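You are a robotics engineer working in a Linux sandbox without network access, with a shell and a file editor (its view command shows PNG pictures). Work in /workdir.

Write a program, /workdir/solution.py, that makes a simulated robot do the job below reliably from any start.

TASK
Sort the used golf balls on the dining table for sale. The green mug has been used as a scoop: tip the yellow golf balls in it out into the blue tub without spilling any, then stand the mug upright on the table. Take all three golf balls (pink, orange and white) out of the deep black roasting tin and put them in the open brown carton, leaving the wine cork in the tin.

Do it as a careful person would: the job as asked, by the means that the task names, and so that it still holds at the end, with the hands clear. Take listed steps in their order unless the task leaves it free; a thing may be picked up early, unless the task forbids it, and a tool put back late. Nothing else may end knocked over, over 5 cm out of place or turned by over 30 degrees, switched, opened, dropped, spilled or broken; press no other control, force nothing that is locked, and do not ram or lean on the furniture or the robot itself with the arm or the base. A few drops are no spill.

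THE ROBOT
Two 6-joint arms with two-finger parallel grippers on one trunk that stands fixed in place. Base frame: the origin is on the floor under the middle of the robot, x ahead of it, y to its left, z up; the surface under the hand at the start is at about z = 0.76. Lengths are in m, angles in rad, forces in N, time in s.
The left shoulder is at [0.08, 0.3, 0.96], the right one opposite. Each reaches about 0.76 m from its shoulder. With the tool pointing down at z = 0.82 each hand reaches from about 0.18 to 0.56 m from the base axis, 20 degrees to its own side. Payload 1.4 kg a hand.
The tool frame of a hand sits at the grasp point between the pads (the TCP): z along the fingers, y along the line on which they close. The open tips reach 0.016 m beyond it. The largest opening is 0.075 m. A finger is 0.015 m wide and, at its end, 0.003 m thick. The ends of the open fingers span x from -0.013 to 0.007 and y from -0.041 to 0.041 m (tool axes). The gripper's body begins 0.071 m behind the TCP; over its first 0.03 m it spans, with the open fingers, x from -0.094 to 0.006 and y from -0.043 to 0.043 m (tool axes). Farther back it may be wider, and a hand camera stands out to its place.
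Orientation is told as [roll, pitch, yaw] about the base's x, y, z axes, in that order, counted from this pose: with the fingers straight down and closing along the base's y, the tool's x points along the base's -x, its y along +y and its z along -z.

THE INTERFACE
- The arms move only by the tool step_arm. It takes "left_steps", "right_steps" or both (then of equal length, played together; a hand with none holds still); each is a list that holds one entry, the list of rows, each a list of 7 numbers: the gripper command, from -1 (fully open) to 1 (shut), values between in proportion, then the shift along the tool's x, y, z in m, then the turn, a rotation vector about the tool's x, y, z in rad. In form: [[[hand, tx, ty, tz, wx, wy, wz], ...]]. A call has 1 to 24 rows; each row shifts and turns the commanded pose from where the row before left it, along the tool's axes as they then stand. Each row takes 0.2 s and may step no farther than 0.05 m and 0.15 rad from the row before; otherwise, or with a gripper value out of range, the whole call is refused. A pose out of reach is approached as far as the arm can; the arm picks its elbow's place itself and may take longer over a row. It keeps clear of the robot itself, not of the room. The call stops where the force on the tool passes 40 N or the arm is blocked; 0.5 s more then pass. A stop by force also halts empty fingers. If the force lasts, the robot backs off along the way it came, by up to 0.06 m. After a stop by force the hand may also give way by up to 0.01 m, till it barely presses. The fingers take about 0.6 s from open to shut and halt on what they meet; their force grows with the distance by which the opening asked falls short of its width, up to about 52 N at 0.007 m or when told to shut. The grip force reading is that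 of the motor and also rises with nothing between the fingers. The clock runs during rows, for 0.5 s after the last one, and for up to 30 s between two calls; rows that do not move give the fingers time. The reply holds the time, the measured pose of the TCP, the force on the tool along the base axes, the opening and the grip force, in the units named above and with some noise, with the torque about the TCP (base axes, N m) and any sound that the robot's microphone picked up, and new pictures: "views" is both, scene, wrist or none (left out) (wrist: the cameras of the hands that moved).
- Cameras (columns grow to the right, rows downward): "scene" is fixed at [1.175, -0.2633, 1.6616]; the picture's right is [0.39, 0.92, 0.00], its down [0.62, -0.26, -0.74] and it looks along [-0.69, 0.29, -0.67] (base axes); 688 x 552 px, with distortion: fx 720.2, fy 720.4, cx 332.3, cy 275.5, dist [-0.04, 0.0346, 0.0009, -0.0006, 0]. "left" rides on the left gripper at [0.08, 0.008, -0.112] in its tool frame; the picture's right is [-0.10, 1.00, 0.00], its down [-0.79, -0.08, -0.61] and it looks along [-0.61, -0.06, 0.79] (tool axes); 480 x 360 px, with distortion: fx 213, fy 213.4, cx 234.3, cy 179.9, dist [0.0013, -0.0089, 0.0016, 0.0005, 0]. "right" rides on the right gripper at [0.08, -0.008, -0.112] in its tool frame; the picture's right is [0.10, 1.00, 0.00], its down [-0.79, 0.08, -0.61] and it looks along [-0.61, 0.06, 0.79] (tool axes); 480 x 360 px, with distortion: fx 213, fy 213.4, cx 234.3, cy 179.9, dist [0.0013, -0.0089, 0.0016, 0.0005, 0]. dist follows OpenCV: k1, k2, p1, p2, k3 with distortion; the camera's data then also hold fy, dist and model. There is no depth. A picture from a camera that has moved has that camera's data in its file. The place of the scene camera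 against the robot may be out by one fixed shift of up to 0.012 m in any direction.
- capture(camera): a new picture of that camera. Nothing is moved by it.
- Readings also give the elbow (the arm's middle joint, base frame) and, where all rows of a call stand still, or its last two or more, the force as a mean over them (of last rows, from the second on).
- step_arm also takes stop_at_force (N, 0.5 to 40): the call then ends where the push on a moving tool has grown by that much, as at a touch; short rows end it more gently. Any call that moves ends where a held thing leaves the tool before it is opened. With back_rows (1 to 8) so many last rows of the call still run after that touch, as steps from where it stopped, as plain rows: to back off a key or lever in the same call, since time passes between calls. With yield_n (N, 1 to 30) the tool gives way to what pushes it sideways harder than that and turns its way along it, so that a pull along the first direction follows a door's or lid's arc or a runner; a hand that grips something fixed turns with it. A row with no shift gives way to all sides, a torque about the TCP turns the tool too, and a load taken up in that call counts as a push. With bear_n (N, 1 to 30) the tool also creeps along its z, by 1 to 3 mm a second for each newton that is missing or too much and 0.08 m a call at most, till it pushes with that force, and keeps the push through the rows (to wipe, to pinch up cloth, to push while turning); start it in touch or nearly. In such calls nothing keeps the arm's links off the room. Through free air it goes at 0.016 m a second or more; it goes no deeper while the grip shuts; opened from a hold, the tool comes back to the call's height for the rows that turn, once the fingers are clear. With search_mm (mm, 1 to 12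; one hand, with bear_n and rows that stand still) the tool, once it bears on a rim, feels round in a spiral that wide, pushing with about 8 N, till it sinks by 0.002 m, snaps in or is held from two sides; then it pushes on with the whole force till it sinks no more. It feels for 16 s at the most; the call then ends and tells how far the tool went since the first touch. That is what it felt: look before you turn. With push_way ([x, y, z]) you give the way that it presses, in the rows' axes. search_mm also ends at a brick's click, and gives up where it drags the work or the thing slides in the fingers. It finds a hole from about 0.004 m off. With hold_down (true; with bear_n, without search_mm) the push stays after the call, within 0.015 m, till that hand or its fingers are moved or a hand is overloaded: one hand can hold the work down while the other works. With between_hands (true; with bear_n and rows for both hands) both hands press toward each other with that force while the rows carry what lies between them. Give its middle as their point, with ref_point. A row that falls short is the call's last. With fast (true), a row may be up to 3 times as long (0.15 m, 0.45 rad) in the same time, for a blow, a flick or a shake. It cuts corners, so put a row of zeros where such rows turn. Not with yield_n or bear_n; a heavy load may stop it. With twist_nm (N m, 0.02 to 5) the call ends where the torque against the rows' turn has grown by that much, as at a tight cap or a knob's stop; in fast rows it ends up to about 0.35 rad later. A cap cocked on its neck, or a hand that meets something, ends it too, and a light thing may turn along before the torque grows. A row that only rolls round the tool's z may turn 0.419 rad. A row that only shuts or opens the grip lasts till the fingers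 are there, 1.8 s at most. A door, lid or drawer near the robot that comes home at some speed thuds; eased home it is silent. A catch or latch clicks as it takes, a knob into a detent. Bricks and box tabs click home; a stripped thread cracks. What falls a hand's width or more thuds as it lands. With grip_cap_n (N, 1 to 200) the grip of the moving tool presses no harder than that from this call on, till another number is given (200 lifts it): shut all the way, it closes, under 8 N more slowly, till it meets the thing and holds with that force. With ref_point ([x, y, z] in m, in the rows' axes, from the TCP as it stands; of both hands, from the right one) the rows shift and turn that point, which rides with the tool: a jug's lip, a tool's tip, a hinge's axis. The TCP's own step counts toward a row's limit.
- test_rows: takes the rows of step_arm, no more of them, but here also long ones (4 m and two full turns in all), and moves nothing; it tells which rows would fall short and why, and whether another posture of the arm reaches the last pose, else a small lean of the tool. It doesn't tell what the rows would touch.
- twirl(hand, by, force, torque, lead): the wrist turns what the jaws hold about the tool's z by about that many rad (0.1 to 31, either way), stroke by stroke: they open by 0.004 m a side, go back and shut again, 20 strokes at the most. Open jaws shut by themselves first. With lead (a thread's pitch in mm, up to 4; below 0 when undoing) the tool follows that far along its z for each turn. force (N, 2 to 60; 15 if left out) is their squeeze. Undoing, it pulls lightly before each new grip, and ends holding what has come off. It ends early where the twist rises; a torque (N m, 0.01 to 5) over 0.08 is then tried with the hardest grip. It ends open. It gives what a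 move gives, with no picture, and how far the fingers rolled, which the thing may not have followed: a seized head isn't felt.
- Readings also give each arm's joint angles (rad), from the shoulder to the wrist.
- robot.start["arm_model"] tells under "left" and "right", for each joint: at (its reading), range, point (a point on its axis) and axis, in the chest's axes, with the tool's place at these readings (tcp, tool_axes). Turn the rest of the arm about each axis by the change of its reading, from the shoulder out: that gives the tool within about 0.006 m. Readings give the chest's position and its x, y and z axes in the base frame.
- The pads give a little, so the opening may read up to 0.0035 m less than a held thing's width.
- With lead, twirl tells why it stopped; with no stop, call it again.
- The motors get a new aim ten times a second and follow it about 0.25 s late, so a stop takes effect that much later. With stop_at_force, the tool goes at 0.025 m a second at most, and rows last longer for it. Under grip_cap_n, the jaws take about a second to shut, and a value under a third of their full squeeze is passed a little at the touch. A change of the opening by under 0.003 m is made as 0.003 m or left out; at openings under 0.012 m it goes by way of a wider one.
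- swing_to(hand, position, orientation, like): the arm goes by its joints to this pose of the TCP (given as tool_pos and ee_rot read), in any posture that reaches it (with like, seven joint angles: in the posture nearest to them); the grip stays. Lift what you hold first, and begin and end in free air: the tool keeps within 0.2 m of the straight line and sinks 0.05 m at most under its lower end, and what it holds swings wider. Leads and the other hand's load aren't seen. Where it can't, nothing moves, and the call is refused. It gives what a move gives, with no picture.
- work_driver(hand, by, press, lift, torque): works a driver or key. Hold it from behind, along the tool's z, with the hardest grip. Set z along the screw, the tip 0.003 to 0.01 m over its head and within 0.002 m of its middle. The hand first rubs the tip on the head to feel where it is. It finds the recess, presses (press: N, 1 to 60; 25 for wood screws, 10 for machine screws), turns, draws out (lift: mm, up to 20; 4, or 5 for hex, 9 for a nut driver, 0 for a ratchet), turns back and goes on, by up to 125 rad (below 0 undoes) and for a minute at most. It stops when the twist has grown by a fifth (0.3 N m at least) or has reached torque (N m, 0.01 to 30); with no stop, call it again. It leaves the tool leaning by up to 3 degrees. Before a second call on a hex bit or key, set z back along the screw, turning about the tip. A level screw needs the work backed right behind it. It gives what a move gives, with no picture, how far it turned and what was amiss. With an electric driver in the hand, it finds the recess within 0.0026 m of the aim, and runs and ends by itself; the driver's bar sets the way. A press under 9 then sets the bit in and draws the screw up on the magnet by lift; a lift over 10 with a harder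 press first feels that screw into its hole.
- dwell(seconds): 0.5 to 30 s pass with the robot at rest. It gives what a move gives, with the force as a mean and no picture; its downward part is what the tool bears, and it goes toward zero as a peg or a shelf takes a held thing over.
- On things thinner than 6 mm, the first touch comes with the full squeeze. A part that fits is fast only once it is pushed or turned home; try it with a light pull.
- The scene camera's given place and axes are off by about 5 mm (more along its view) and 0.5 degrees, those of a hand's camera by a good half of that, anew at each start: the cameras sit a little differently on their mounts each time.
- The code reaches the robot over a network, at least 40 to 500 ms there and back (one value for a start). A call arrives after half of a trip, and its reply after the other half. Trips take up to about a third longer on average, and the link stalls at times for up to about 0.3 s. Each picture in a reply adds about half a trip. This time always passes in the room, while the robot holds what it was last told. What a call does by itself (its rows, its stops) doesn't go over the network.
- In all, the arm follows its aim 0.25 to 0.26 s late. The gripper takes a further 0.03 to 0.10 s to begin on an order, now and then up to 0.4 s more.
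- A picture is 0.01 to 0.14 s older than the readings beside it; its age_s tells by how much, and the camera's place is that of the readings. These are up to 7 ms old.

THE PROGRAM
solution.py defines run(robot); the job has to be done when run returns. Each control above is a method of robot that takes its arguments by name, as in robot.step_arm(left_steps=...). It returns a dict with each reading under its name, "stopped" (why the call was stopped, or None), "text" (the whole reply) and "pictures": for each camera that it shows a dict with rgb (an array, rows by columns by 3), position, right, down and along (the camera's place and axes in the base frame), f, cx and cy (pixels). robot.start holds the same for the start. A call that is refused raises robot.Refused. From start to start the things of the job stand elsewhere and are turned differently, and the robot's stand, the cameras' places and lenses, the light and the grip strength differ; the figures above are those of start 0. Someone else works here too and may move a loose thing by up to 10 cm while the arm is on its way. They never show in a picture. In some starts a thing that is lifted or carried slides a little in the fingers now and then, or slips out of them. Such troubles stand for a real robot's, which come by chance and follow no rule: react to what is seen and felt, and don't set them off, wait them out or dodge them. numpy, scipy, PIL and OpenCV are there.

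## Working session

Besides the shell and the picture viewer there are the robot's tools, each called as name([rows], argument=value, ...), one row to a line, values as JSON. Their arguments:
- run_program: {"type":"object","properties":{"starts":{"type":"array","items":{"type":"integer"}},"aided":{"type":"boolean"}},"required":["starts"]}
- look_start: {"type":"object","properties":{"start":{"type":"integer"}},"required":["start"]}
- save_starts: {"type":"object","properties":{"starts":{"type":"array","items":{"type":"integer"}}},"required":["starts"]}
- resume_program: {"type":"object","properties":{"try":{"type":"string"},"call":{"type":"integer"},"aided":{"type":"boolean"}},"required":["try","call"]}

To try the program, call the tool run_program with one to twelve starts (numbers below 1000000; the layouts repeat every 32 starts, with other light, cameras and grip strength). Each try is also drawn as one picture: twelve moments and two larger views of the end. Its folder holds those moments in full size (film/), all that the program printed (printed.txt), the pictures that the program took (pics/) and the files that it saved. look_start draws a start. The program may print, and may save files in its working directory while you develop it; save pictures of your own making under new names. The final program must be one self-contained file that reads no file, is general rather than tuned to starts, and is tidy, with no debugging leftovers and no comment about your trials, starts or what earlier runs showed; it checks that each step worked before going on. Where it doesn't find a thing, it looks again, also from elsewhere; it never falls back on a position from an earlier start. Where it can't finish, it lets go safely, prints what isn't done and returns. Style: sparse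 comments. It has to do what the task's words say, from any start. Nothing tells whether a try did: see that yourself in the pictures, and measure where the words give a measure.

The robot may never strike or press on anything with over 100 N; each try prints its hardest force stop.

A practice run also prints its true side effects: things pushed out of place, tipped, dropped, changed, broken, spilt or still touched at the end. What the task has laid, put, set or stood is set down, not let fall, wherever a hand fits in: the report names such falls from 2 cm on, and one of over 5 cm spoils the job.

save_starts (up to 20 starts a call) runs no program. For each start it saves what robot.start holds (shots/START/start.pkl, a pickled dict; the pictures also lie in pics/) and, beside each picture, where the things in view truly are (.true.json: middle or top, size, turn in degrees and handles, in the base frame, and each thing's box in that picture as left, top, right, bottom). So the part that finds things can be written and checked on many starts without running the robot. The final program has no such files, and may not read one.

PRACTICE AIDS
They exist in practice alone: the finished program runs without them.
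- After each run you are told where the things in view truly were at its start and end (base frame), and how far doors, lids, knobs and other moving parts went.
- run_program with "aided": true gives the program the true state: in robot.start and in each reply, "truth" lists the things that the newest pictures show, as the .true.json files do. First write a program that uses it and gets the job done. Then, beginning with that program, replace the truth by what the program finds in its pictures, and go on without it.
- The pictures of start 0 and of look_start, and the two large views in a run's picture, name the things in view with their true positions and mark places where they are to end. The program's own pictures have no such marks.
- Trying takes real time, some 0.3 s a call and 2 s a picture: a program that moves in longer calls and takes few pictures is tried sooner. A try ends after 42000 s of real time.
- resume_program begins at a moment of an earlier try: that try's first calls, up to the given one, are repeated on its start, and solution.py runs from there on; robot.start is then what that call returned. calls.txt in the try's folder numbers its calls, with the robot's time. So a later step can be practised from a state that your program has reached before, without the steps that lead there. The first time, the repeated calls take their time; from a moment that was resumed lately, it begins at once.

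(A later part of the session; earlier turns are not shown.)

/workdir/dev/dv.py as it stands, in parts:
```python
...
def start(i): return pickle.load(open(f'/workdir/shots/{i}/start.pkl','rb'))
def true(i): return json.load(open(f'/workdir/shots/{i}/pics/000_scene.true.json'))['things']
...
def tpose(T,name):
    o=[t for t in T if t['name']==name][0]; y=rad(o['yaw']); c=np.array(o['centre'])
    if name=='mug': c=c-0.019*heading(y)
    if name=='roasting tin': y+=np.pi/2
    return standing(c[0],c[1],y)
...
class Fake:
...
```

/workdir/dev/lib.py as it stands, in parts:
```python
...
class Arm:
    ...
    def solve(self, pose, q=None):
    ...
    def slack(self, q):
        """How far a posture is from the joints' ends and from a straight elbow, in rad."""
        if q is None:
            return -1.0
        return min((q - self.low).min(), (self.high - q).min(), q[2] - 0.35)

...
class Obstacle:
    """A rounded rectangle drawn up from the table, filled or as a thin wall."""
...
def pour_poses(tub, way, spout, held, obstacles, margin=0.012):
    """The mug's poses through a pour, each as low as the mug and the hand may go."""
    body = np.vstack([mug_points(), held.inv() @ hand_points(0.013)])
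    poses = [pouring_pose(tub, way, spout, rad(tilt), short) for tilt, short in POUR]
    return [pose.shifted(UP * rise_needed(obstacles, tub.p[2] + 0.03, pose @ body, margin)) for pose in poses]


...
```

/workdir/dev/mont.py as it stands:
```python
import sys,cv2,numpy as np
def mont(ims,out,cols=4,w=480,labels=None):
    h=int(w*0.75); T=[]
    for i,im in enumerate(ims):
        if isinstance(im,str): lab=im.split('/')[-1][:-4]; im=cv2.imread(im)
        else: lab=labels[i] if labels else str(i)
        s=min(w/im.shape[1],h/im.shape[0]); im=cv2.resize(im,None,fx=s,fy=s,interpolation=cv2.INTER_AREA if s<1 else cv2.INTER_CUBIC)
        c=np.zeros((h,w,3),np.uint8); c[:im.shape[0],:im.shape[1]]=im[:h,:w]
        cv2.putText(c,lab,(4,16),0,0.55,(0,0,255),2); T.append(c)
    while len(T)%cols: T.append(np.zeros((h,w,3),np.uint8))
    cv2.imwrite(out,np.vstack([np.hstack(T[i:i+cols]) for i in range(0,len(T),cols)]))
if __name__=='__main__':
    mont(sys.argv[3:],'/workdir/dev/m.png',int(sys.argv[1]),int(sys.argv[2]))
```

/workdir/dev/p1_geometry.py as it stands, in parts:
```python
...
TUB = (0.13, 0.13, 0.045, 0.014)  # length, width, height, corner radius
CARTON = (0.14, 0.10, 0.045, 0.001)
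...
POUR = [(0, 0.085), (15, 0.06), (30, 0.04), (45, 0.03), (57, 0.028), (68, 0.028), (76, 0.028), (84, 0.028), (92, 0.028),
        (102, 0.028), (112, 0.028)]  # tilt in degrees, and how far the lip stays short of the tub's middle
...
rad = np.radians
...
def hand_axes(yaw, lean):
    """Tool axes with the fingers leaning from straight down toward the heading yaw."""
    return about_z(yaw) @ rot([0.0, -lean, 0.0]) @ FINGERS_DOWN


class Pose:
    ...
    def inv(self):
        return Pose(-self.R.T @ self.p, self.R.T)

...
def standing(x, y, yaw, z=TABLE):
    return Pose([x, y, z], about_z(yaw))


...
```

```bash
cd /workdir/dev && cat p6_task.py devlog.py rp.py tl.py t7.py
```

```text
# ---------------------------------------------------------------- the job

FINDERS = {"mug": find_mug, "tub": find_tub, "carton": find_carton, "tin": find_tin}
BOXES = {"tub": TUB, "carton": CARTON, "tin": TIN}
COLOURS = ("orange", "white", "pink")


class Job:
    def __init__(self, robot):
        self.robot = robot
        self.left, self.right = Arm(robot, "left"), Arm(robot, "right")
        self.places, self.balls, self.cork = {}, {}, None
        self.held = None  # the mug in the right tool's frame
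        self.mug_spot, self.pour_path = None, []

    # ---- knowing where things are

    def overview(self, picture=None):
        view = View(picture or self.robot.capture(camera="scene")["pictures"]["scene"])
        return view.without(*self.left.hulls(), *self.right.hulls())

    def survey(self, view, names=FINDERS):
        """Notes the places of the things that a picture shows, and returns their names."""
        found = []
        for name in names:
            if name == "mug" and self.held is not None:
                continue
            still = fit_standing(view, name, self.places[name]) if name in self.places else None
            sighting = still if still and still.met > 0.8 and still.seen > 0.5 else FINDERS[name](view)
            if still and (sighting is None or sighting.met < still.met + 0.15):
                sighting = best_of([still], 0.6, 0.5)
            if sighting:
                self.places[name] = sighting.pose
                found.append(name)
        return found

    def note_balls(self, view, box):
        """Notes the coloured balls in a box, and returns those that the picture shows."""
        found = {}
        for colour in COLOURS:
            inside = [p for p in find_balls(view, colour, self.places[box].p) if self.holder(p) == box]
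            if inside:
                found[colour] = inside[0]
        self.balls.update(found)
        return found

    def calibrate(self, arm, target, distance, yaw=None):
        """Matches the hand's view of the things to the scene camera's."""
        self.travel(arm, viewpoint(arm, target, distance, yaw))
        close, far = arm.look(), self.overview()
        self.survey(far)
        balls = self.note_balls(far, "tin").values() if "tin" in self.places else []
        correction, met = locate(close, [*self.places.items(), *[("ball", Pose(p, np.eye(3))) for p in balls]])
        if met > 0.5:
            arm.learn(correction, target)

    def obstacles(self, hollow=(), skip=()):
        found = [Obstacle(box, self.places[n], n in hollow) for n, box in BOXES.items() if n in self.places]
        if "mug" in self.places and self.held is None and "mug" not in skip:
            mug = self.places["mug"]
            found += [post(mug.p, MUG_R, MUG_H), post(mug @ [MUG_R + 0.02, 0, 0], 0.02, MUG_H)]
        if self.cork is not None:
            found.append(post(self.cork, CORK_R, CORK_H))
        return found + [post(p, BALL_R, 2 * BALL_R + 0.003) for colour, p in self.balls.items() if colour not in skip]

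    def holder(self, p):
        """The name of the box in which a point lies, or None."""
        return next((n for n, box in BOXES.items() if n in self.places and Obstacle(box, self.places[n]).outside(p) < 0), None)

    def inspect(self, arm, name, distance, load=None):
        """Looks at a thing from close by; where it isn't found there, looks for it from elsewhere."""
        sweep = [np.array([0.5, y, TABLE]) for y in ((-0.3, -0.1, 0.1) if arm is self.right else (0.3, 0.1, -0.1))]
        for _ in range(6):
            known = name in self.places
            target = self.places[name].p if known else sweep[0]
            self.travel(arm, viewpoint(arm, target + 0.04 * UP, distance if known else 0.36), load)
            view = arm.look()
            view = view if load is None else view.without(view.tool @ load)
            if self.survey(view, [name]):
                if known and apart(self.places[name].p, target) < 0.04:
                    return view
                continue
            self.places.pop(name, None)
            self.survey(self.overview(), [name])
            if not known or (name in self.places and apart(self.places[name].p, target) < 0.02):
                sweep, distance = sweep[1:] + sweep[:1], distance + 0.04
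        raise Trouble(f"the {name} is not to be found")

    # ---- moving

    def travel(self, arm, goal, load=None, rest=2):
        """Takes the hand to a pose, over whatever stands on the table."""
        body = hand_points(arm.width) if load is None else np.vstack([hand_points(arm.width), load])
        floor = TABLE + (MUG_H if load is None else TUB[2])
        arm.move(*route(arm.goal, goal, body, self.obstacles(), floor, 0.02), rest=rest)

    def park(self, arm):
        spot = np.array([0.29, 0.4 if arm is self.left else -0.4, 0.96])
        self.travel(arm, Pose(spot, hand_axes(arm.toward(spot), 0.0)))

    # ---- the mug

    def take_mug(self):
        arm, mug = self.right, self.places["mug"]
        grip = plan_handle_grip(arm, mug, self.obstacles(skip=["mug"]))
        for stage, (offset, opening) in enumerate(zip(HANDLE_APPROACH, (0.045, 0.04, 0.03))):
            arm.set_jaws(opening, 0)
            if stage == 0:
                self.travel(arm, mug @ grip.shifted(offset), rest=1)
            else:
                arm.move(*[mug @ grip.shifted(offset + d) for d in [np.array([0.025, 0, 0.015]) * (stage == 1), 0]], pace=0.015)
            arm.trim()
            sighting = fit_standing(arm.look(), "mug", mug, 0.01)
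            if sighting.met < 0.6 or apart(sighting.pose.p, mug.p) > 0.02:
                self.leave_mug(mug)
                raise Trouble("the mug is not where it was")
            mug = sighting.pose
        self.places["mug"] = mug
        arm.set_jaws(0.0, 5, grip_cap_n=200)
        if not 0.008 < arm.width < 0.018:
            self.leave_mug(mug)
            raise Trouble("the handle is not between the fingers")
        self.held, self.mug_spot = grip.inv(), arm.goal @ grip.inv()
        arm.bear(4.0, self.held @ [0.003, 0, 0.045])
        arm.move(arm.goal.shifted(0.025 * UP), pace=0.006, rest=2)

    def leave_mug(self, mug):
        arm = self.right
        arm.set_jaws(0.045)
        arm.move(arm.goal.shifted(mug.R @ [0.025, 0, 0.015]), arm.goal.shifted(mug.R @ [0.03, 0, 0.06]), pace=0.015)

    def check_mug(self):
        """Measures how the mug sits in the hand, and returns the picture."""
        arm = self.right
        view = arm.look()
        held, met = mug_in_hand(view, self.held) if arm.width > 0.006 else (None, 0.0)
        if met < 0.6:
            raise Trouble("the mug has left the hand")
        self.held, arm.load_at = held, held @ [0.003, 0, 0.045]
        return view.without(view.tool @ held @ mug_body(), view.tool @ held @ mug_handle())

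    def carry_mug(self, *poses, **options):
        self.right.move(*[pose @ self.held.inv() for pose in poses], **options)

    def carry_upright(self, goal):
        body = np.vstack([mug_points(), self.held.inv() @ hand_points(self.right.width)])
        self.carry_mug(*route(self.right.goal @ self.held, goal, body, self.obstacles(), TABLE + 0.02, 0.018), pace=0.02, turn=0.08)

    def pour(self):
        arm = self.right
        self.check_mug()
        way, spout = plan_pour(arm, self.places["tub"], self.held, self.obstacles(["tub"]))

        def replan(margin):
            self.pour_path = pour_poses(self.places["tub"], way, spout, self.held, self.obstacles(["tub"]), margin)
            return self.pour_path

        self.carry_upright(replan(0.02)[0])
        for first, last, margin in ((1, 1, 0.02), (2, 3, 0.02), (4, 4, 0.015)):
            self.carry_mug(*replan(margin)[first:last + 1], pace=0.015, turn=0.07)
            arm.trim(0.003, 2)
            tub = fit_standing(self.check_mug(), "tub", self.places["tub"], 0.05)
            if tub.met < 0.6 or apart(tub.pose.p, self.places["tub"].p) > 0.025:
                raise Trouble("the tub is not where it was")
            self.places["tub"] = tub.pose
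        for pose in replan(0.012)[5:9]:
            self.carry_mug(pose, pace=0.01, turn=0.03, rest=2)
            arm.look()
        arm.load = 3.1
        self.carry_mug(*self.pour_path[9:], pace=0.01, turn=0.05, rest=4)

    def stand_mug(self):
        arm, spot = self.right, self.mug_spot
        upright = (arm.goal @ self.held).R[2, 2]
        back = [pose.shifted(0.015 * UP) for pose in self.pour_path[::-1] if pose.R[2, 2] > upright]
        self.carry_mug((arm.goal @ self.held).shifted(0.015 * UP), *back, pace=0.025, turn=0.1)
        self.pour_path = []
        self.carry_upright(spot.shifted(0.02 * UP))
        self.check_mug()
        self.carry_mug(spot.shifted(0.006 * UP), pace=0.006)
        arm.bear(0.0)
        self.carry_mug(spot, pace=0.004)
        self.held = None
        self.leave_mug(spot)

    def empty_mug(self):
        arm = self.right
        self.park(self.left)
        self.calibrate(arm, np.array([0.52, -0.1, TABLE]), 0.42, 0.1)
        self.calibrate(arm, self.places["tub"].p + 0.04 * UP, 0.28)
        self.inspect(arm, "mug", 0.26)
        self.take_mug()
        self.pour()
        self.stand_mug()
        self.inspect(arm, "mug", 0.26)
        self.park(arm)

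    # ---- the balls

    def pick(self, arm, colour):
        ball = self.balls[colour]
        goal, room = plan_ball(arm, [(0.0, ball)], self.obstacles(BOXES, [colour]), 0.066, BALL_IN_TOOL, 0.02)
        if goal is None:
            raise Trouble(f"the {colour} ball is out of reach")
        arm.set_jaws(0.066, 0)
        self.travel(arm, goal.shifted(0.07 * UP), rest=1)
        arm.trim()
        near = find_balls(arm.look(), colour, ball, 0.025)
        if not near:
            raise Trouble(f"the {colour} ball is not where it was")
        for _ in range(2):
            arm.move(Pose(near[0] - goal.R @ BALL_IN_TOOL, goal.R), pace=0.02)
            arm.trim()
            near = find_balls(arm.look(), colour, near[0], 0.04)
            if not near or np.linalg.norm(near[0] - arm.tool @ BALL_IN_TOOL) < 0.005:
                break
        arm.set_jaws(0.0, 6, grip_cap_n=30)
        arm.bear(0.45, BALL_IN_TOOL, 1)
        arm.move(arm.goal.shifted(0.09 * UP), pace=0.02)
        if not 0.036 < arm.width < 0.047:
            raise Trouble(f"the {colour} ball is not in the hand")
        del self.balls[colour]

    def put(self, arm, colour, box):
        load = ball_points(BALL_IN_TOOL)
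        self.note_balls(self.inspect(arm, box, 0.24, load), box)
        place, size = self.places[box], BOXES[box]
        last = sum(self.holder(p) == box for p in self.balls.values()) > 1
        obstacles = self.obstacles(BOXES)
        spots = []
        for x in np.linspace(-1, 1, 9) * (size[0] / 2 - 0.032):
            for y in np.linspace(-1, 1, 5) * (size[1] / 2 - 0.032):
                for drop in (0.002, 0.007):
                    p = place @ [x, y, BALL_R + 0.002 + drop]
                    room = min(o.across(p) for o in obstacles) - BALL_R
                    spots.append((0.3 * drop - min(room, 0.008) - (0.0 if last else 0.15 * abs(x) + 0.05 * abs(y)), p))
        spots = sorted(spots, key=lambda s: s[0])[:50]
        goal, room = plan_ball(arm, spots, obstacles, 0.052, BALL_IN_TOOL, 0.008)
        if goal is None:
            raise Trouble(f"the {box} is out of reach")
        self.travel(arm, goal.shifted(0.06 * UP), load, 1)
        arm.trim()
        view = arm.look()
        fit_standing(view.without(view.tool @ load), box, place, 0.05)
        arm.move(goal, pace=0.012)
        arm.trim()
        arm.bear(0.0, rows=1)
        arm.set_jaws(0.052, 4)
        arm.look()
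        arm.move(goal.shifted(0.09 * UP), pace=0.02)
        self.balls[colour] = goal @ BALL_IN_TOOL

    def move_balls(self):
        arm = self.left
        self.calibrate(arm, np.array([0.52, 0.1, TABLE]), 0.42, -0.1)
        self.calibrate(arm, self.places["carton"].p + 0.04 * UP, 0.28)
        for colour in COLOURS:
            view = self.inspect(arm, "tin", 0.34)
            self.note_balls(view, "tin")
            self.cork = find_cork(view, self.places["tin"])
            self.pick(arm, colour)
            self.put(arm, colour, "carton")
        self.note_balls(self.inspect(arm, "carton", 0.24), "carton")
        self.park(arm)


def run(robot):
    job = Job(robot)
    job.survey(job.overview(robot.start["pictures"]["scene"]))
    job.empty_mug()
    job.move_balls()


import pickle, traceback, time
np.set_printoptions(precision=4,suppress=True,linewidth=200)
class Spy:
    def __init__(s,robot):
        s.r=robot; s.t={}; s.start=robot.start; s.Refused=robot.Refused; s.log=[('start',{},robot.start)]; s.truth=robot.start.get('truth')
    def __getattr__(s,n):
        f=getattr(s.r,n)
        def call(**kw):
            t=time.time()
            try: o=f(**kw)
            except s.Refused as e:
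                s.log.append((n,kw,{'refused':str(e)})); raise
            s.log.append((n,kw,o)); s.t[n]=s.t.get(n,0)+time.time()-t
            if o.get('stopped'): print('   STOPPED',len(s.log)-1,o['stopped'])
            if o.get('heard'): print('   heard',len(s.log)-1,o['heard'])
            return o
        return call
    def dump(s): pickle.dump(s.log,open('log.pkl','wb'))
_run=run
def run(robot):
    spy=Spy(robot); t=time.time()
    try: _run(spy)
    except Exception: print(traceback.format_exc()[-700:])
    print('calls',len(spy.log),'real %.0f'%(time.time()-t),{k:round(v) for k,v in spy.t.items()})
    spy.dump()
# offline replay of a logged run with instrumented finders
from dv import *
import os; LOOSE=os.environ.get('LOOSE')
class Done(BaseException): pass
class Replay:
    class Refused(Exception): pass
    def __init__(s,log): s.log=log; s.i=0; s.start=log[0][2]; s.truth=s.start.get('truth')
    def __getattr__(s,n):
        def call(**kw):
            s.i+=1
            if s.i>=len(s.log): raise Done
            m,k,o=s.log[s.i]
            if LOOSE:
                if n!='capture': s.i-=1; j=s.i+1; 
                if n!='capture':
                    while j<len(s.log) and s.log[j][0]!='capture': j+=1
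                    s.i=j-1
                    while s.log[j-1][0]=='capture': j-=1
                    return s.log[j-1][2]
                while s.i<len(s.log) and s.log[s.i][0]!='capture': s.i+=1
                if s.i>=len(s.log): raise Done
                m,k,o=s.log[s.i]
            if m!=n or k.get('camera')!=kw.get('camera') or set(k)!=set(kw): print('diverged at',s.i,m,n); raise Done
            if 'refused' in o: raise s.Refused(o['refused'])
            if o.get('pictures') and 'truth' in o: s.truth=o['truth']
            return o
        return call
def load(d): return pickle.load(open(f'/workdir/runs/{d}/log.pkl','rb'))
def views(log):
    st={}
    for i,(n,kw,o) in enumerate(log):
        if 'left_tool_pos' in o: st=o
        for k,p in (o.get('pictures') or {}).items():
            yield i,k,(View(p) if k=='scene' else View(p,toolpose(st,k),st[k+'_grip_width'])),o.get('truth')
NAMES={'mug':'mug','tub':'clean-ball tub','carton':'sale carton','tin':'roasting tin'}
def terr(r,name,s):
    try: m=tpose(r.truth,NAMES[name]); return f"err {((s.pose.p-m.p)*1e3).round(0)} {np.degrees(wrap(s.pose.yaw-m.yaw,np.pi/2)):.1f}"
    except Exception: return f'at {s.pose.p.round(3)}'
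def sight(r,name,s): return 'NONE' if s is None else f"{terr(r,name,s)} met {s.met:.2f} seen {s.seen:.2f} lean {np.degrees(s.lean).round(1)}"
if __name__=='__main__':
  orig={k:getattr(lib,k) for k in dir(lib)}; F=dict(lib.FINDERS); LEARN=lib.Arm.learn
  for d in sys.argv[1:]:
    print('##',d); r=Replay(load(d)); depth=[0]
    def wrapf(f,show):
        def g(*a,**k):
            depth[0]+=1
            try: o=f(*a,**k)
            finally: depth[0]-=1
            if depth[0]==0: print(r.i,show(o,*a,**k))
            return o
        return g
    for name in F:
        lib.FINDERS[name]=wrapf(F[name],lambda o,*a,name=name,**k:f'{name} {sight(r,name,o)}'); setattr(lib,'find_'+name,lib.FINDERS[name])
    lib.fit_standing=wrapf(orig['fit_standing'],lambda o,v,e,*a,**k:'fit '+e+' '+sight(r,e.split()[0],o))
    def berr(p):
        T=[np.array(t['centre']) for t in r.truth or [] if 'golf' in t['name']]
        return ((p-min(T,key=lambda c:np.linalg.norm(c-p)))*1e3).round(0) if T else p.round(3)
    lib.find_balls=wrapf(orig['find_balls'],lambda o,v,c,*a,**k:f'{c} {[berr(p) for p in o]}'+(f' in tool {((v.tool.inv()@o[0])*1e3).round(1)}' if o and v.tool is not None else ''))
    lib.mug_in_hand=wrapf(orig['mug_in_hand'],lambda o,v,g:f'in hand met {o[1]:.2f} '+(f'd {((o[0].p-g.p)*1e3).round(1)} {np.degrees(rotvec(o[0].R@g.R.T)).round(1)}' if o[0] else ''))
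    lib.plan_ball=wrapf(orig['plan_ball'],lambda o,*a,**k:f'plan {o[0].p.round(3)} yaw {np.degrees(wrap(o[0].yaw+np.pi)):.0f} lean {np.degrees(np.arccos(min(-o[0].R[2,2],1))):.0f} room {o[1]:.3f}' if o[0] else 'no plan')
    lib.locate=wrapf(orig['locate'],lambda o,v,t:f'locate met {o[1]:.2f} '+(f'{((o[0]@v.tool.p-v.tool.p)*1e3).round()} {np.degrees(rotvec(o[0].R)).round(1)}' if o[0] else ''))
    def learn(a,*pairs):
        LEARN(a,*pairs); print(r.i,a.side,'learn',np.degrees(a.errors[:6]).round(1),(a.errors[6:]*1e3).round(0),'res',[int(1e3*np.linalg.norm(a.forward(q)[0]@x-k,axis=1).max()) for q,x,k in a.marks])
    lib.Arm.learn=learn
    lib.find_cork=wrapf(orig['find_cork'],lambda o,*a:f"cork {o if o is None else [((o-t['centre'])*1e3).round() for t in r.truth or [] if 'cork' in t['name']]}")
    try: lib.run(r)
    except Done: pass
    except lib.Trouble as e: print('Trouble',e)
# timeline of truth: prints when things change
from dv import *
for d in sys.argv[1:]:
    log=pickle.load(open(f'/workdir/runs/{d}/log.pkl','rb')); last={}
    print('##',d)
    for i,(n,kw,o) in enumerate(log):
        if 'refused' in o: print(i,'REFUSED',o['refused']); continue
        out=[]
        if o.get('stopped'): out.append('STOP '+o['stopped'])
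        if o.get('heard'): out.append('HEARD '+str(o['heard']))
        if o.get('pictures') and 'truth' in o:
            balls=[]
            for t in o['truth']:
                if 'centre' not in t: continue
                if t['name'] in('mug','clean-ball tub','sale carton','roasting tin','wine cork'):
                    v=np.r_[np.array(t['centre'])*1e3,t['yaw'],t['tilt']]
                    if t['name'] in last and np.abs(v-last[t['name']]).max()>1.5: out.append(f"{t['name'].split()[-1]} {v.astype(int)} z{t['foot_top_z'][0]}")
                    if t['name'] not in last or np.abs(v-last[t['name']]).max()>1.5: last[t['name']]=v
                elif 'golf' in t['name'] and t['centre'][0]<.68:
                    p=np.array(t['centre'])*1e3; known=last.setdefault('balls',[])
                    if all(np.abs(p-k).max()>2 for k in known):
                        known.append(p)
                        if i: out.append(f'ball {p.astype(int)}')
        if out: print(i,list(o.get('pictures') or []),' | '.join(out))
from dv import *
import time
for i in range(0,32):
    s=start(i); T=true(i); R=Arm(Fake(s),'right'); L=Arm(Fake(s),'left')
    mug,tub,carton,tin=[tpose(T,n) for n in ('mug','clean-ball tub','sale carton','roasting tin')]
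    obs=[Obstacle(TUB,tub,True),Obstacle(CARTON,carton,True),Obstacle(TIN,tin,True)]
    t0=time.time(); g=plan_handle_grip(R,mug,obs); lean=np.degrees(np.arccos(-g.R[2,2]))
    room=min(gaps(obs,mug@g.shifted(o)@hand_points(.045)).min() for o in HANDLE_APPROACH)
    way,sp=plan_pour(R,tub,g.inv(),obs); P=pour_poses(tub,way,sp,g.inv(),obs)
    lip=np.array([-MUG_R*np.cos(sp),-MUG_R*np.sin(sp),MUG_H]); t1=time.time()
    line=f'{i:2d} lean {lean:.0f} {room:.3f} way {np.degrees(way):.0f} {np.degrees(sp):.0f} lipz {[round(float((p@lip)[2]),3) for p in P[4::2]]} {t1-t0:.1f}s'
    try: w=viewpoint(L,tub.p+.03*UP,.58,rad(-65),(30,36,42,50)); line+=f' watch {w.p.round(2)}'
    except Trouble: line+=' NOWATCH'
    cork=[t for t in T if 'cork' in t['name']][0]['centre']
    b=tin@[.073,0,.025]; p,room=plan_ball(L,[(0,b)],obs+[post(cork,CORK_R,CORK_H)],.066,BALL_IN_TOOL,.02)
    line+=f' pink {np.degrees(np.arccos(-p.R[2,2])):.0f} {room:.3f}' if p else ' NOPINK'
    p,room=plan_ball(L,[(0,carton@[0,0,.025])],obs,.052,BALL_IN_TOOL,.01)
    line+=f' carton {np.degrees(np.arccos(-p.R[2,2])):.0f} {np.degrees(wrap(p.yaw+np.pi)):.0f} {room:.3f} {time.time()-t1:.1f}s' if p else ' NOCARTON'
    print(line)
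for p in ([.27,-.40,.95],[.3,-.42,.97],[.3,-.38,.97]): print(R.slack(R.solve(Pose(p,hand_axes(R.toward(p),0)))))
```

```bash
cd /workdir/dev && cat dv.py last.sh; python3 - <<'E'
from dv import *
import json
T=true(10)
for t in T: print({k:v for k,v in t.items() if k!='box'})
E
```

```text
import sys; sys.path.insert(0,'/workdir/dev')
import pickle, json
import lib
from lib import *
from mont import mont
np.set_printoptions(precision=4,suppress=True,linewidth=170)
def start(i): return pickle.load(open(f'/workdir/shots/{i}/start.pkl','rb'))
def true(i): return json.load(open(f'/workdir/shots/{i}/pics/000_scene.true.json'))['things']
def toolpose(o,k): return Pose(o[k+'_tool_pos'],Rotation.from_euler('xyz',o[k+'_ee_rot']).as_matrix()@FINGERS_DOWN)
def mkview(o,k): return View(o['pictures'][k]) if k=='scene' else View(o['pictures'][k],toolpose(o,k),o[k+'_grip_width'])
def tpose(T,name):
    o=[t for t in T if t['name']==name][0]; y=rad(o['yaw']); c=np.array(o['centre'])
    if name=='mug': c=c-0.019*heading(y)
    if name=='roasting tin': y+=np.pi/2
    return standing(c[0],c[1],y)
def show(v,pts,s=3,pad=25,crop=True,hid=True):
    im=v.rgb[:,:,::-1].astype('uint8').copy()
    if hid: im[(v.hidden>0)&(cv2.erode(v.hidden,np.ones((3,3)))==0)]=(0,255,255)
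    uv=v.project(pts); im=cv2.resize(im,None,fx=s,fy=s,interpolation=cv2.INTER_CUBIC)
    for u in np.clip(uv,-999,9999): cv2.circle(im,(int(round((u[0]+.5)*s-.5)),int(round((u[1]+.5)*s-.5))),1,(255,0,255),-1)
    if crop:
        a=(np.clip(uv.min(0)-pad,0,[v.w-30,v.h-30])*s).astype(int); b=(np.clip(uv.max(0)+pad,30,[v.w,v.h])*s).astype(int); im=im[a[1]:b[1],a[0]:b[0]]
    return im
class Fake:
    def __init__(s,st): s.start=st
def aims(log,side):
    A=Arm(Fake(log[0][2]),side); aim=A.aim; out=[]
    for i,(n,kw,o) in enumerate(log):
        if n=='step_arm' and side+'_steps' in kw:
            for r in kw[side+'_steps'][0]: aim=aim@Pose(r[1:4],rot(r[4:7]))
            A.read(o)
            if o['stopped']: aim=A.tool
            out.append((i,aim,A.tool,A.q.copy(),A.width,o))
    return A,out
#!/bin/bash
cd /workdir; for d in $(ls -d runs/* | sort -V | tail -${1:-1}); do echo "## $d"; cat $d/printed.txt; done
{'name': 'mug', 'centre': [0.578, -0.231, 0.807], 'size': [0.116, 0.078, 0.095], 'yaw': 179.0, 'tilt': 0, 'foot_top_z': [0.76, 0.855], 'handles': [[0.525, -0.23, 0.815]]}
{'name': 'clean-ball tub', 'centre': [0.638, 0.027, 0.782], 'size': [0.13, 0.13, 0.045], 'yaw': -5.0, 'tilt': 0, 'foot_top_z': [0.76, 0.805]}
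{'name': 'muddy golf ball', 'centre': [0.6, -0.219, 0.788], 'size': [0.043, 0.043, 0.043], 'yaw': -78.0, 'tilt': 36, 'foot_top_z': [0.756, 0.821]}
{'name': 'golf ball', 'centre': [0.593, -0.244, 0.822], 'size': [0.043, 0.043, 0.043], 'yaw': 20.0, 'tilt': 96, 'foot_top_z': [0.79, 0.854]}
{'name': 'dining table', 'top': [0.554, 0.019, 0.76], 'size': [1.1, 0.23], 'yaw': -91.0}
{'name': 'muddy golf ball', 'centre': [0.487, 0.22, 0.785], 'size': [0.043, 0.043, 0.043], 'yaw': -91.0, 'tilt': 0, 'foot_top_z': [0.764, 0.807]}
{'name': 'sale carton', 'centre': [0.484, -0.084, 0.782], 'size': [0.14, 0.1, 0.045], 'yaw': -90.0, 'tilt': 0, 'foot_top_z': [0.76, 0.805]}
{'name': 'muddy golf ball', 'centre': [0.627, 0.218, 0.785], 'size': [0.043, 0.043, 0.043], 'yaw': -91.0, 'tilt': 0, 'foot_top_z': [0.764, 0.807]}
{'name': 'muddy golf ball', 'centre': [0.557, 0.219, 0.785], 'size': [0.043, 0.043, 0.043], 'yaw': -91.0, 'tilt': 0, 'foot_top_z': [0.764, 0.807]}
{'name': 'roasting tin', 'centre': [0.554, 0.219, 0.797], 'size': [0.2, 0.286, 0.075], 'yaw': -91.0, 'tilt': 0, 'foot_top_z': [0.76, 0.835]}
{'name': 'wine cork', 'centre': [0.666, 0.153, 0.786], 'size': [0.024, 0.024, 0.044], 'yaw': -91.0, 'tilt': 0, 'foot_top_z': [0.764, 0.808]}
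{'name': 'monoxide detector test button', 'centre': [0.728, 0.303, 0.797], 'handles': [[0.728, 0.303, 0.8]], 'moves': 'slides', 'axis': [0.0, 0.0, -1.0], 'now': -0.0, 'shut_open': [0.0, 0.003]}
{'name': 'monoxide detector', 'centre': [0.761, 0.332, 0.777], 'size': [0.1, 0.115, 0.035], 'yaw': -91.0, 'tilt': 0, 'foot_top_z': [0.76, 0.795]}
{'name': 'battery tester', 'centre': [0.752, 0.186, 0.777], 'size': [0.112, 0.08, 0.035], 'yaw': -91.0, 'tilt': 0, 'foot_top_z': [0.76, 0.795]}
{'name': 'food pouch', 'centre': [0.771, -0.294, 0.767], 'corners': [[0.849, -0.354, 0.771], [0.85, -0.235, 0.771], [0.693, -0.233, 0.771], [0.691, -0.352, 0.771]], 'top_z': 0.774}
{'name': 'muddy golf ball', 'centre': [0.743, 0.473, 0.784], 'size': [0.043, 0.043, 0.043], 'yaw': -5.0, 'tilt': 63, 'foot_top_z': [0.756, 0.813]}
```

View /workdir/start0/pics/000_scene.png

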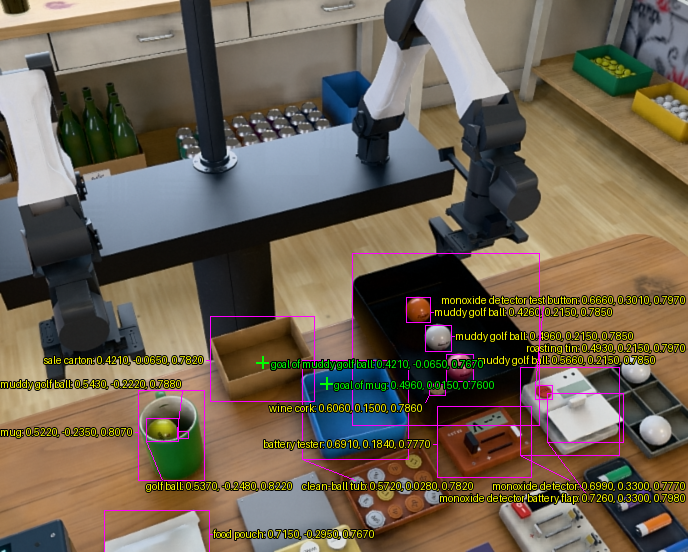

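```bash
cd /workdir/dev && cat > t9.py <<'E'
from dv import *
import time
s=start(10); T=true(10); R=Arm(Fake(s),'right')
print(np.degrees(R.low),np.degrees(R.high),np.degrees(R.q0)); print(R.points,R.tool0.p)
mug,tub,carton,tin=[tpose(T,n) for n in ('mug','clean-ball tub','sale carton','roasting tin')]
for tx,ty in [(.638,.027),(.64,.07),(.68,.05),(.72,0),(.6,.15),(.45,0)]:
  tub=standing(tx,ty,tub.yaw)
  obs=[Obstacle(TUB,tub,True),Obstacle(CARTON,carton,True)]
  for lean,pitch in ((55,0),(55,-5),(55,6),(45,0)):
    g=Pose([0.056,0,0.056],hand_axes(np.pi,rad(lean+pitch)))
    print(tx,ty,lean,pitch)
    for spout in (0,20,40,55,70,85,100):
        row=[]
        for way in range(0,181,15):
            P=pour_poses(tub,rad(way),rad(spout),g.inv(),obs); q=None; sl=9
            for p in P[::2]:
                q=R.solve(p@g,q); sl=min(sl,R.slack(q))
                if sl<0: break
            row.append(f'{sl:5.2f}' if sl>=0 else '    .')
        if lean==55 and pitch in(0,-5): print(f'  {spout:3d}',' '.join(row))
    if pitch==-5: break
E
python3 t9.py
```

```text
[-148.0002  -88.        2.0002  -88.        2.0002 -118.0001] [173.     118.0001 175.0002  88.     178.0002 118.0001] [-0.2298 26.76   93.3199 59.7801 90.2999 -0.3799]
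[[ 0.0599 -0.3002  0.919 ]
 [ 0.0799 -0.3003  0.9599]
 [ 0.1988 -0.3007  1.1956]
 [ 0.4408 -0.3017  1.1247]
 [ 0.4805 -0.3019  1.0508]
 [ 0.4411 -0.3019  1.0154]] [ 0.3974 -0.3027  0.8843]
0.638 0.027 55 0
    0     .     .     .     .     .     .     .     .     .     .     .     .     .
   20     .     .     .     .     .     .     .     .     .     .     .     .     .
   40     .     .     .     .     .     .     .     .     .     .     .     .     .
   55     .     .     .     .     .     .     .  0.31     .     .     .     .     .
   70     .     .     .     .     .     .     .  0.09  0.03     .     .     .     .
   85     .     .     .     .     .     .     .     .     .  0.06     .     .     .
  100     .     .     .     .     .     .     .     .     .     .     .     .     .
0.638 0.027 55 -5
    0     .     .     .     .     .     .     .     .     .     .     .     .     .
   20     .     .     .     .     .     .     .     .     .     .     .     .     .
   40     .     .     .     .     .     .     .     .     .     .     .     .     .
   55     .     .     .     .     .     .     .     .     .     .     .     .     .
   70     .     .     .     .     .     .     .     .     .     .     .     .     .
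   85     .     .     .     .     .     .     .     .     .     .     .     .     .
  100     .     .     .     .     .     .     .     .     .     .     .     .     .
0.64 0.07 55 0
    0     .     .     .     .     .     .     .     .     .     .     .     .     .
   20     .     .     .     .     .     .     .     .     .     .     .     .     .
   40     .     .     .     .     .     .     .     .     .     .     .     .     .
   55     .     .     .     .     .     .     .     .     .     .     .     .     .
   70     .     .     .     .     .     .     .  0.10  0.04     .     .     .     .
   85     .     .     .     .     .     .     .     .     .  0.05     .     .     .
  100     .     .     .     .     .     .     .     .     .  0.09     .     .     .
0.64 0.07 55 -5
    0     .     .     .     .     .     .     .     .     .     .     .     .     .
   20     .     .     .     .     .     .     .     .     .     .     .     .     .
   40     .     .     .     .     .     .     .     .     .     .     .     .     .
   55     .     .     .     .     .     .     .     .     .     .     .     .     .
   70     .     .     .     .     .     .     .     .     .     .     .     .     .
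   85     .     .     .     .     .     .     .     .     .     .     .     .     .
  100     .     .     .     .     .     .     .     .     .  0.09     .     .     .
0.68 0.05 55 0
    0     .     .     .     .     .     .     .     .     .     .     .     .     .
   20     .     .     .     .     .     .     .     .     .     .     .     .     .
   40     .     .     .     .     .     .     .     .     .     .     .     .     .
   55     .     .     .     .     .     .     .     .     .     .     .     .     .
   70     .     .     .     .     .     .     .  0.08     .     .     .     .     .
   85     .     .     .     .     .     .     .     .     .     .     .     .     .
  100     .     .     .     .     .     .     .     .  0.01     .     .     .     .
0.68 0.05 55 -5
    0     .     .     .     .     .     .     .     .     .     .     .     .     .
   20     .     .     .     .     .     .     .     .     .     .     .     .     .
   40     .     .     .     .     .     .     .     .     .     .     .     .     .
   55     .     .     .     .     .     .     .     .     .     .     .     .     .
   70     .     .     .     .     .     .     .     .     .     .     .     .     .
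   85     .     .     .     .     .     .     .     .     .     .     .     .     .
  100     .     .     .     .     .     .     .     .     .     .     .     .     .
0.72 0 55 0
    0     .     .     .     .     .     .     .     .     .     .     .     .     .
   20     .     .     .     .     .     .     .     .     .     .     .     .     .
   40     .     .     .     .     .     .     .     .     .     .     .     .     .
   55     .     .     .     .     .     .     .     .     .     .     .     .     .
   70     .     .     .     .     .     .     .  0.06     .     .     .     .     .
   85     .     .     .     .     .     .     .     .     .     .     .     .     .
  100     .     .     .     .     .     .     .     .  0.06     .     .     .     .
0.72 0 55 -5
    0     .     .     .     .     .     .     .     .     .     .     .     .     .
   20     .     .     .     .     .     .     .     .     .     .     .     .     .
   40     .     .     .     .     .     .     .     .     .     .     .     .     .
   55     .     .     .     .     .     .     .     .     .     .     .     .     .
   70     .     .     .     .     .     .     .     .     .     .     .     .     .
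   85     .     .     .     .     .     .     .     .     .     .     .     .     .
  100     .     .     .     .     .     .     .     .     .     .     .     .     .
0.6 0.15 55 0
    0     .     .     .     .     .     .     .     .     .     .     .     .     .
   20     .     .     .     .     .     .     .     .     .     .     .     .     .
   40     .     .     .     .     .     .     .     .     .     .     .     .     .
   55     .     .     .     .     .     .     .     .     .     .     .     .     .
   70     .     .     .     .     .     .     .     .  0.06     .     .     .     .
   85     .     .     .     .     .     .     .     .     .  0.02     .     .     .
  100     .     .     .     .     .     .     .     .     .  0.06     .     .     .
0.6 0.15 55 -5
    0     .     .     .     .     .     .     .     .     .     .     .     .     .
   20     .     .     .     .     .     .     .     .     .     .     .     .     .
   40     .     .     .     .     .     .     .     .     .     .     .     .     .
   55     .     .     .     .     .     .     .     .     .     .     .     .     .
   70     .     .     .     .     .     .     .     .     .     .     .     .     .
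   85     .     .     .     .     .     .     .     .     .     .     .     .     .
  100     .     .     .     .     .     .     .     .     .  0.03     .     .     .
0.45 0 55 0
    0     .     .     .     .     .     .     .     .     .     .     .     .     .
   20     .     .     .     .     .     .     .     .  0.14     .     .     .     .
   40     .     .     .     .     .     .     .  0.24  0.37  0.26     .     .     .
   55     .     .     .     .     .     .     .  0.19  0.34  0.10     .     .     .
   70     .     .     .     .     .     .     .  0.09  0.07     .     .     .     .
   85     .     .     .     .     .     .     .     .     .     .     .     .     .
  100     .     .     .     .     .     .     .     .     .     .     .     .     .
0.45 0 55 -5
    0     .     .     .     .     .     .     .     .     .     .     .     .     .
   20     .     .     .     .     .     .     .     .  0.17     .     .     .     .
   40     .     .     .     .     .     .     .     .  0.29  0.24     .     .     .
   55     .     .     .     .     .     .     .  0.14  0.25  0.06     .     .     .
   70     .     .     .     .     .     .     .  0.02     .     .     .     .     .
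   85     .     .     .     .     .     .     .     .     .     .     .     .     .
  100     .     .     .     .     .     .     .     .     .     .     .     .     .
```

```bash
cd /workdir/dev && cat > t9.py <<'E'
from dv import *
import time
s=start(10); T=true(10); R=Arm(Fake(s),'right')
mug,tub,carton,tin=[tpose(T,n) for n in ('mug','clean-ball tub','sale carton','roasting tin')]
for tx,ty in [(.638,.027)]:
  tub=standing(tx,ty,tub.yaw)
  obs=[Obstacle(TUB,tub,True),Obstacle(CARTON,carton,True)]
  g=Pose([0.056,0,0.056],hand_axes(np.pi,rad(50)))
  for k in (0,2,4,6,8,10):
    print('tilt',POUR[k][0],' '.join(f'{w:5d}' for w in range(0,181,15)))
    for spout in (0,20,40,55,70,85,100):
        row=[]
        for way in range(0,181,15):
            P=pour_poses(tub,rad(way),rad(spout),g.inv(),obs); 
            q=R.solve(P[k]@g); sl=R.slack(q)
            j=np.argmin(np.minimum(q-R.low,R.high-q)) if q is not None else 0
            row.append(f'{int(sl*100):3d}/{j}' if sl>=0 else '    .')
        print(f'  {spout:5d}',' '.join(row))
  P=pour_poses(tub,rad(105),rad(55),g.inv(),obs)
  for p in P: 
      q=R.solve(p@g); print(None if q is None else np.degrees(q).round())
E
python3 t9.py
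```

```text
tilt 0     0    15    30    45    60    75    90   105   120   135   150   165   180
      0  93/4 112/2 103/2 113/2  91/4  72/4     .     .     .     .     .     .     .
     20  72/4  90/4 110/2 105/2 119/2  96/4  58/4     .     .     .     .     .     .
     40     .  71/4  88/4 114/2 113/2 127/2 102/4  39/2     .     .     .     .     .
     55     .     .  73/4  92/4 120/2 123/2 125/4  84/4     .     .     .     .     .
     70     .     .  30/3  76/4  97/4 125/4 131/2 105/4  50/2     .     .     .     .
     85     .     .     .  43/3  79/4 101/4 126/4 112/1  78/2     .     .     .     .
    100     .     .     .     .  50/3  82/4 103/4 107/1  86/2  46/2     .     .     .
tilt 30     0    15    30    45    60    75    90   105   120   135   150   165   180
      0     .  33/3  38/3  22/3     .     .     .     .     .     .     .     .     .
     20     .     .  14/3  44/3  47/3  25/3     .     .     .     .     .     .     .
     40     .     .     .  19/3  60/3  69/3  58/3  17/2     .     .     .     .     .
     55     .     .     .     .  48/3  77/3  82/3  71/3  31/2     .     .     .     .
     70     .     .     .     .     .  69/3  90/4  92/2  77/2  44/2     .     .     .
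     85     .     .     .     .     .  39/3  82/4  99/4  96/1  82/2  52/2     .     .
    100     .     .     .     .     .     .  59/4  82/4 102/4  99/1  84/1  55/2     .
tilt 57     0    15    30    45    60    75    90   105   120   135   150   165   180
      0     .     .     .     .     .     .     .     .     .     .     .     .     .
     20     .     .     .     .     .     .     .     .     .     .     .     .     .
     40     .     .     .     .     .     .     .     .     .     .     .     .     .
     55     .     .     .     .     .     .  11/2  53/2  62/2  54/5  26/5     .     .
     70     .     .     .     .     .     .  42/4  81/4  94/5  87/5  68/5  49/5     .
     85     .     .     .     .     .     .  44/4  68/4  96/4 102/5  88/5  74/5  49/5
    100     .     .     .     .     .     .  23/4  49/4  79/4  84/3  83/3  90/3  78/1
tilt 76     0    15    30    45    60    75    90   105   120   135   150   165   180
      0     .     .     .     .     .     .     .     .     .     .     .     .     .
     20     .     .     .     .     .     .     .     .     .     .     .     .     .
     40     .     .     .     .     .     .     .     .     .  33/5  19/5     .     .
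     55     .     .     .     .     .     .     .  38/2  73/5  53/5  33/5  14/5     .
     70     .     .     .     .     .     .     .  60/4  81/5  63/5  48/5  34/5  19/5
     85     .     .     .     .     .     .  20/4  47/4  78/4  72/5  64/5  56/5  48/5
    100     .     .     .     .     .     .   7/4  37/4  54/3  47/3  45/3  50/3  61/3
tilt 92     0    15    30    45    60    75    90   105   120   135   150   165   180
      0     .     .     .     .     .     .     .     .     .     .     .     .     .
     20     .     .     .     .     .     .     .     .     .     .     .     .     .
     40     .     .     .     .     .     .     .     .  17/2  29/5   6/5     .     .
     55     .     .     .     .     .     .     .  17/2  55/5  32/5  15/5   1/5     .
     70     .     .     .     .     .     .     .  41/4  50/5  37/5  27/5  19/5  10/5
     85     .     .     .     .     .     .     .  37/4  45/5  42/5  41/5  39/5  37/5
    100     .     .     .     .     .     .     .  23/5  23/3  20/3  21/3  25/3  35/3
tilt 112     0    15    30    45    60    75    90   105   120   135   150   165   180
      0     .     .     .     .     .     .     .     .     .     .     .     .     .
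     20     .     .     .     .     .     .     .     .     .     .     .     .     .
     40     .     .     .     .     .     .     .     .     .     .     .     .     .
     55     .     .     .     .     .     .     .  13/4   9/5     .     .     .     .
     70     .     .     .     .     .     .     .     .     .     .     .     .     .
     85     .     .     .     .     .     .     .     .     .   4/5  11/5  17/5  24/5
    100     .     .     .     .     .     .     .     .     .     .   0/3   5/3  12/3
[ 10.  51.  69.  18.  60. -28.]
[ 16.  49.  66.  24.  76. -34.]
[ 22.  51.  61.  29.  91. -39.]
[ 28.  54.  55.  33. 106. -44.]
[ 32.  58.  51.  35. 118. -48.]
[ 35.  63.  46.  36. 128. -52.]
[ 37.  67.  42.  37. 135. -56.]
[ 39.  72.  37.  38. 143. -59.]
[ 40.  77.  30.  38. 150. -64.]
[ 42.  93.   4.  45. 158. -73.]
[ 44.  85.  28.  19. 165. -89.]
```

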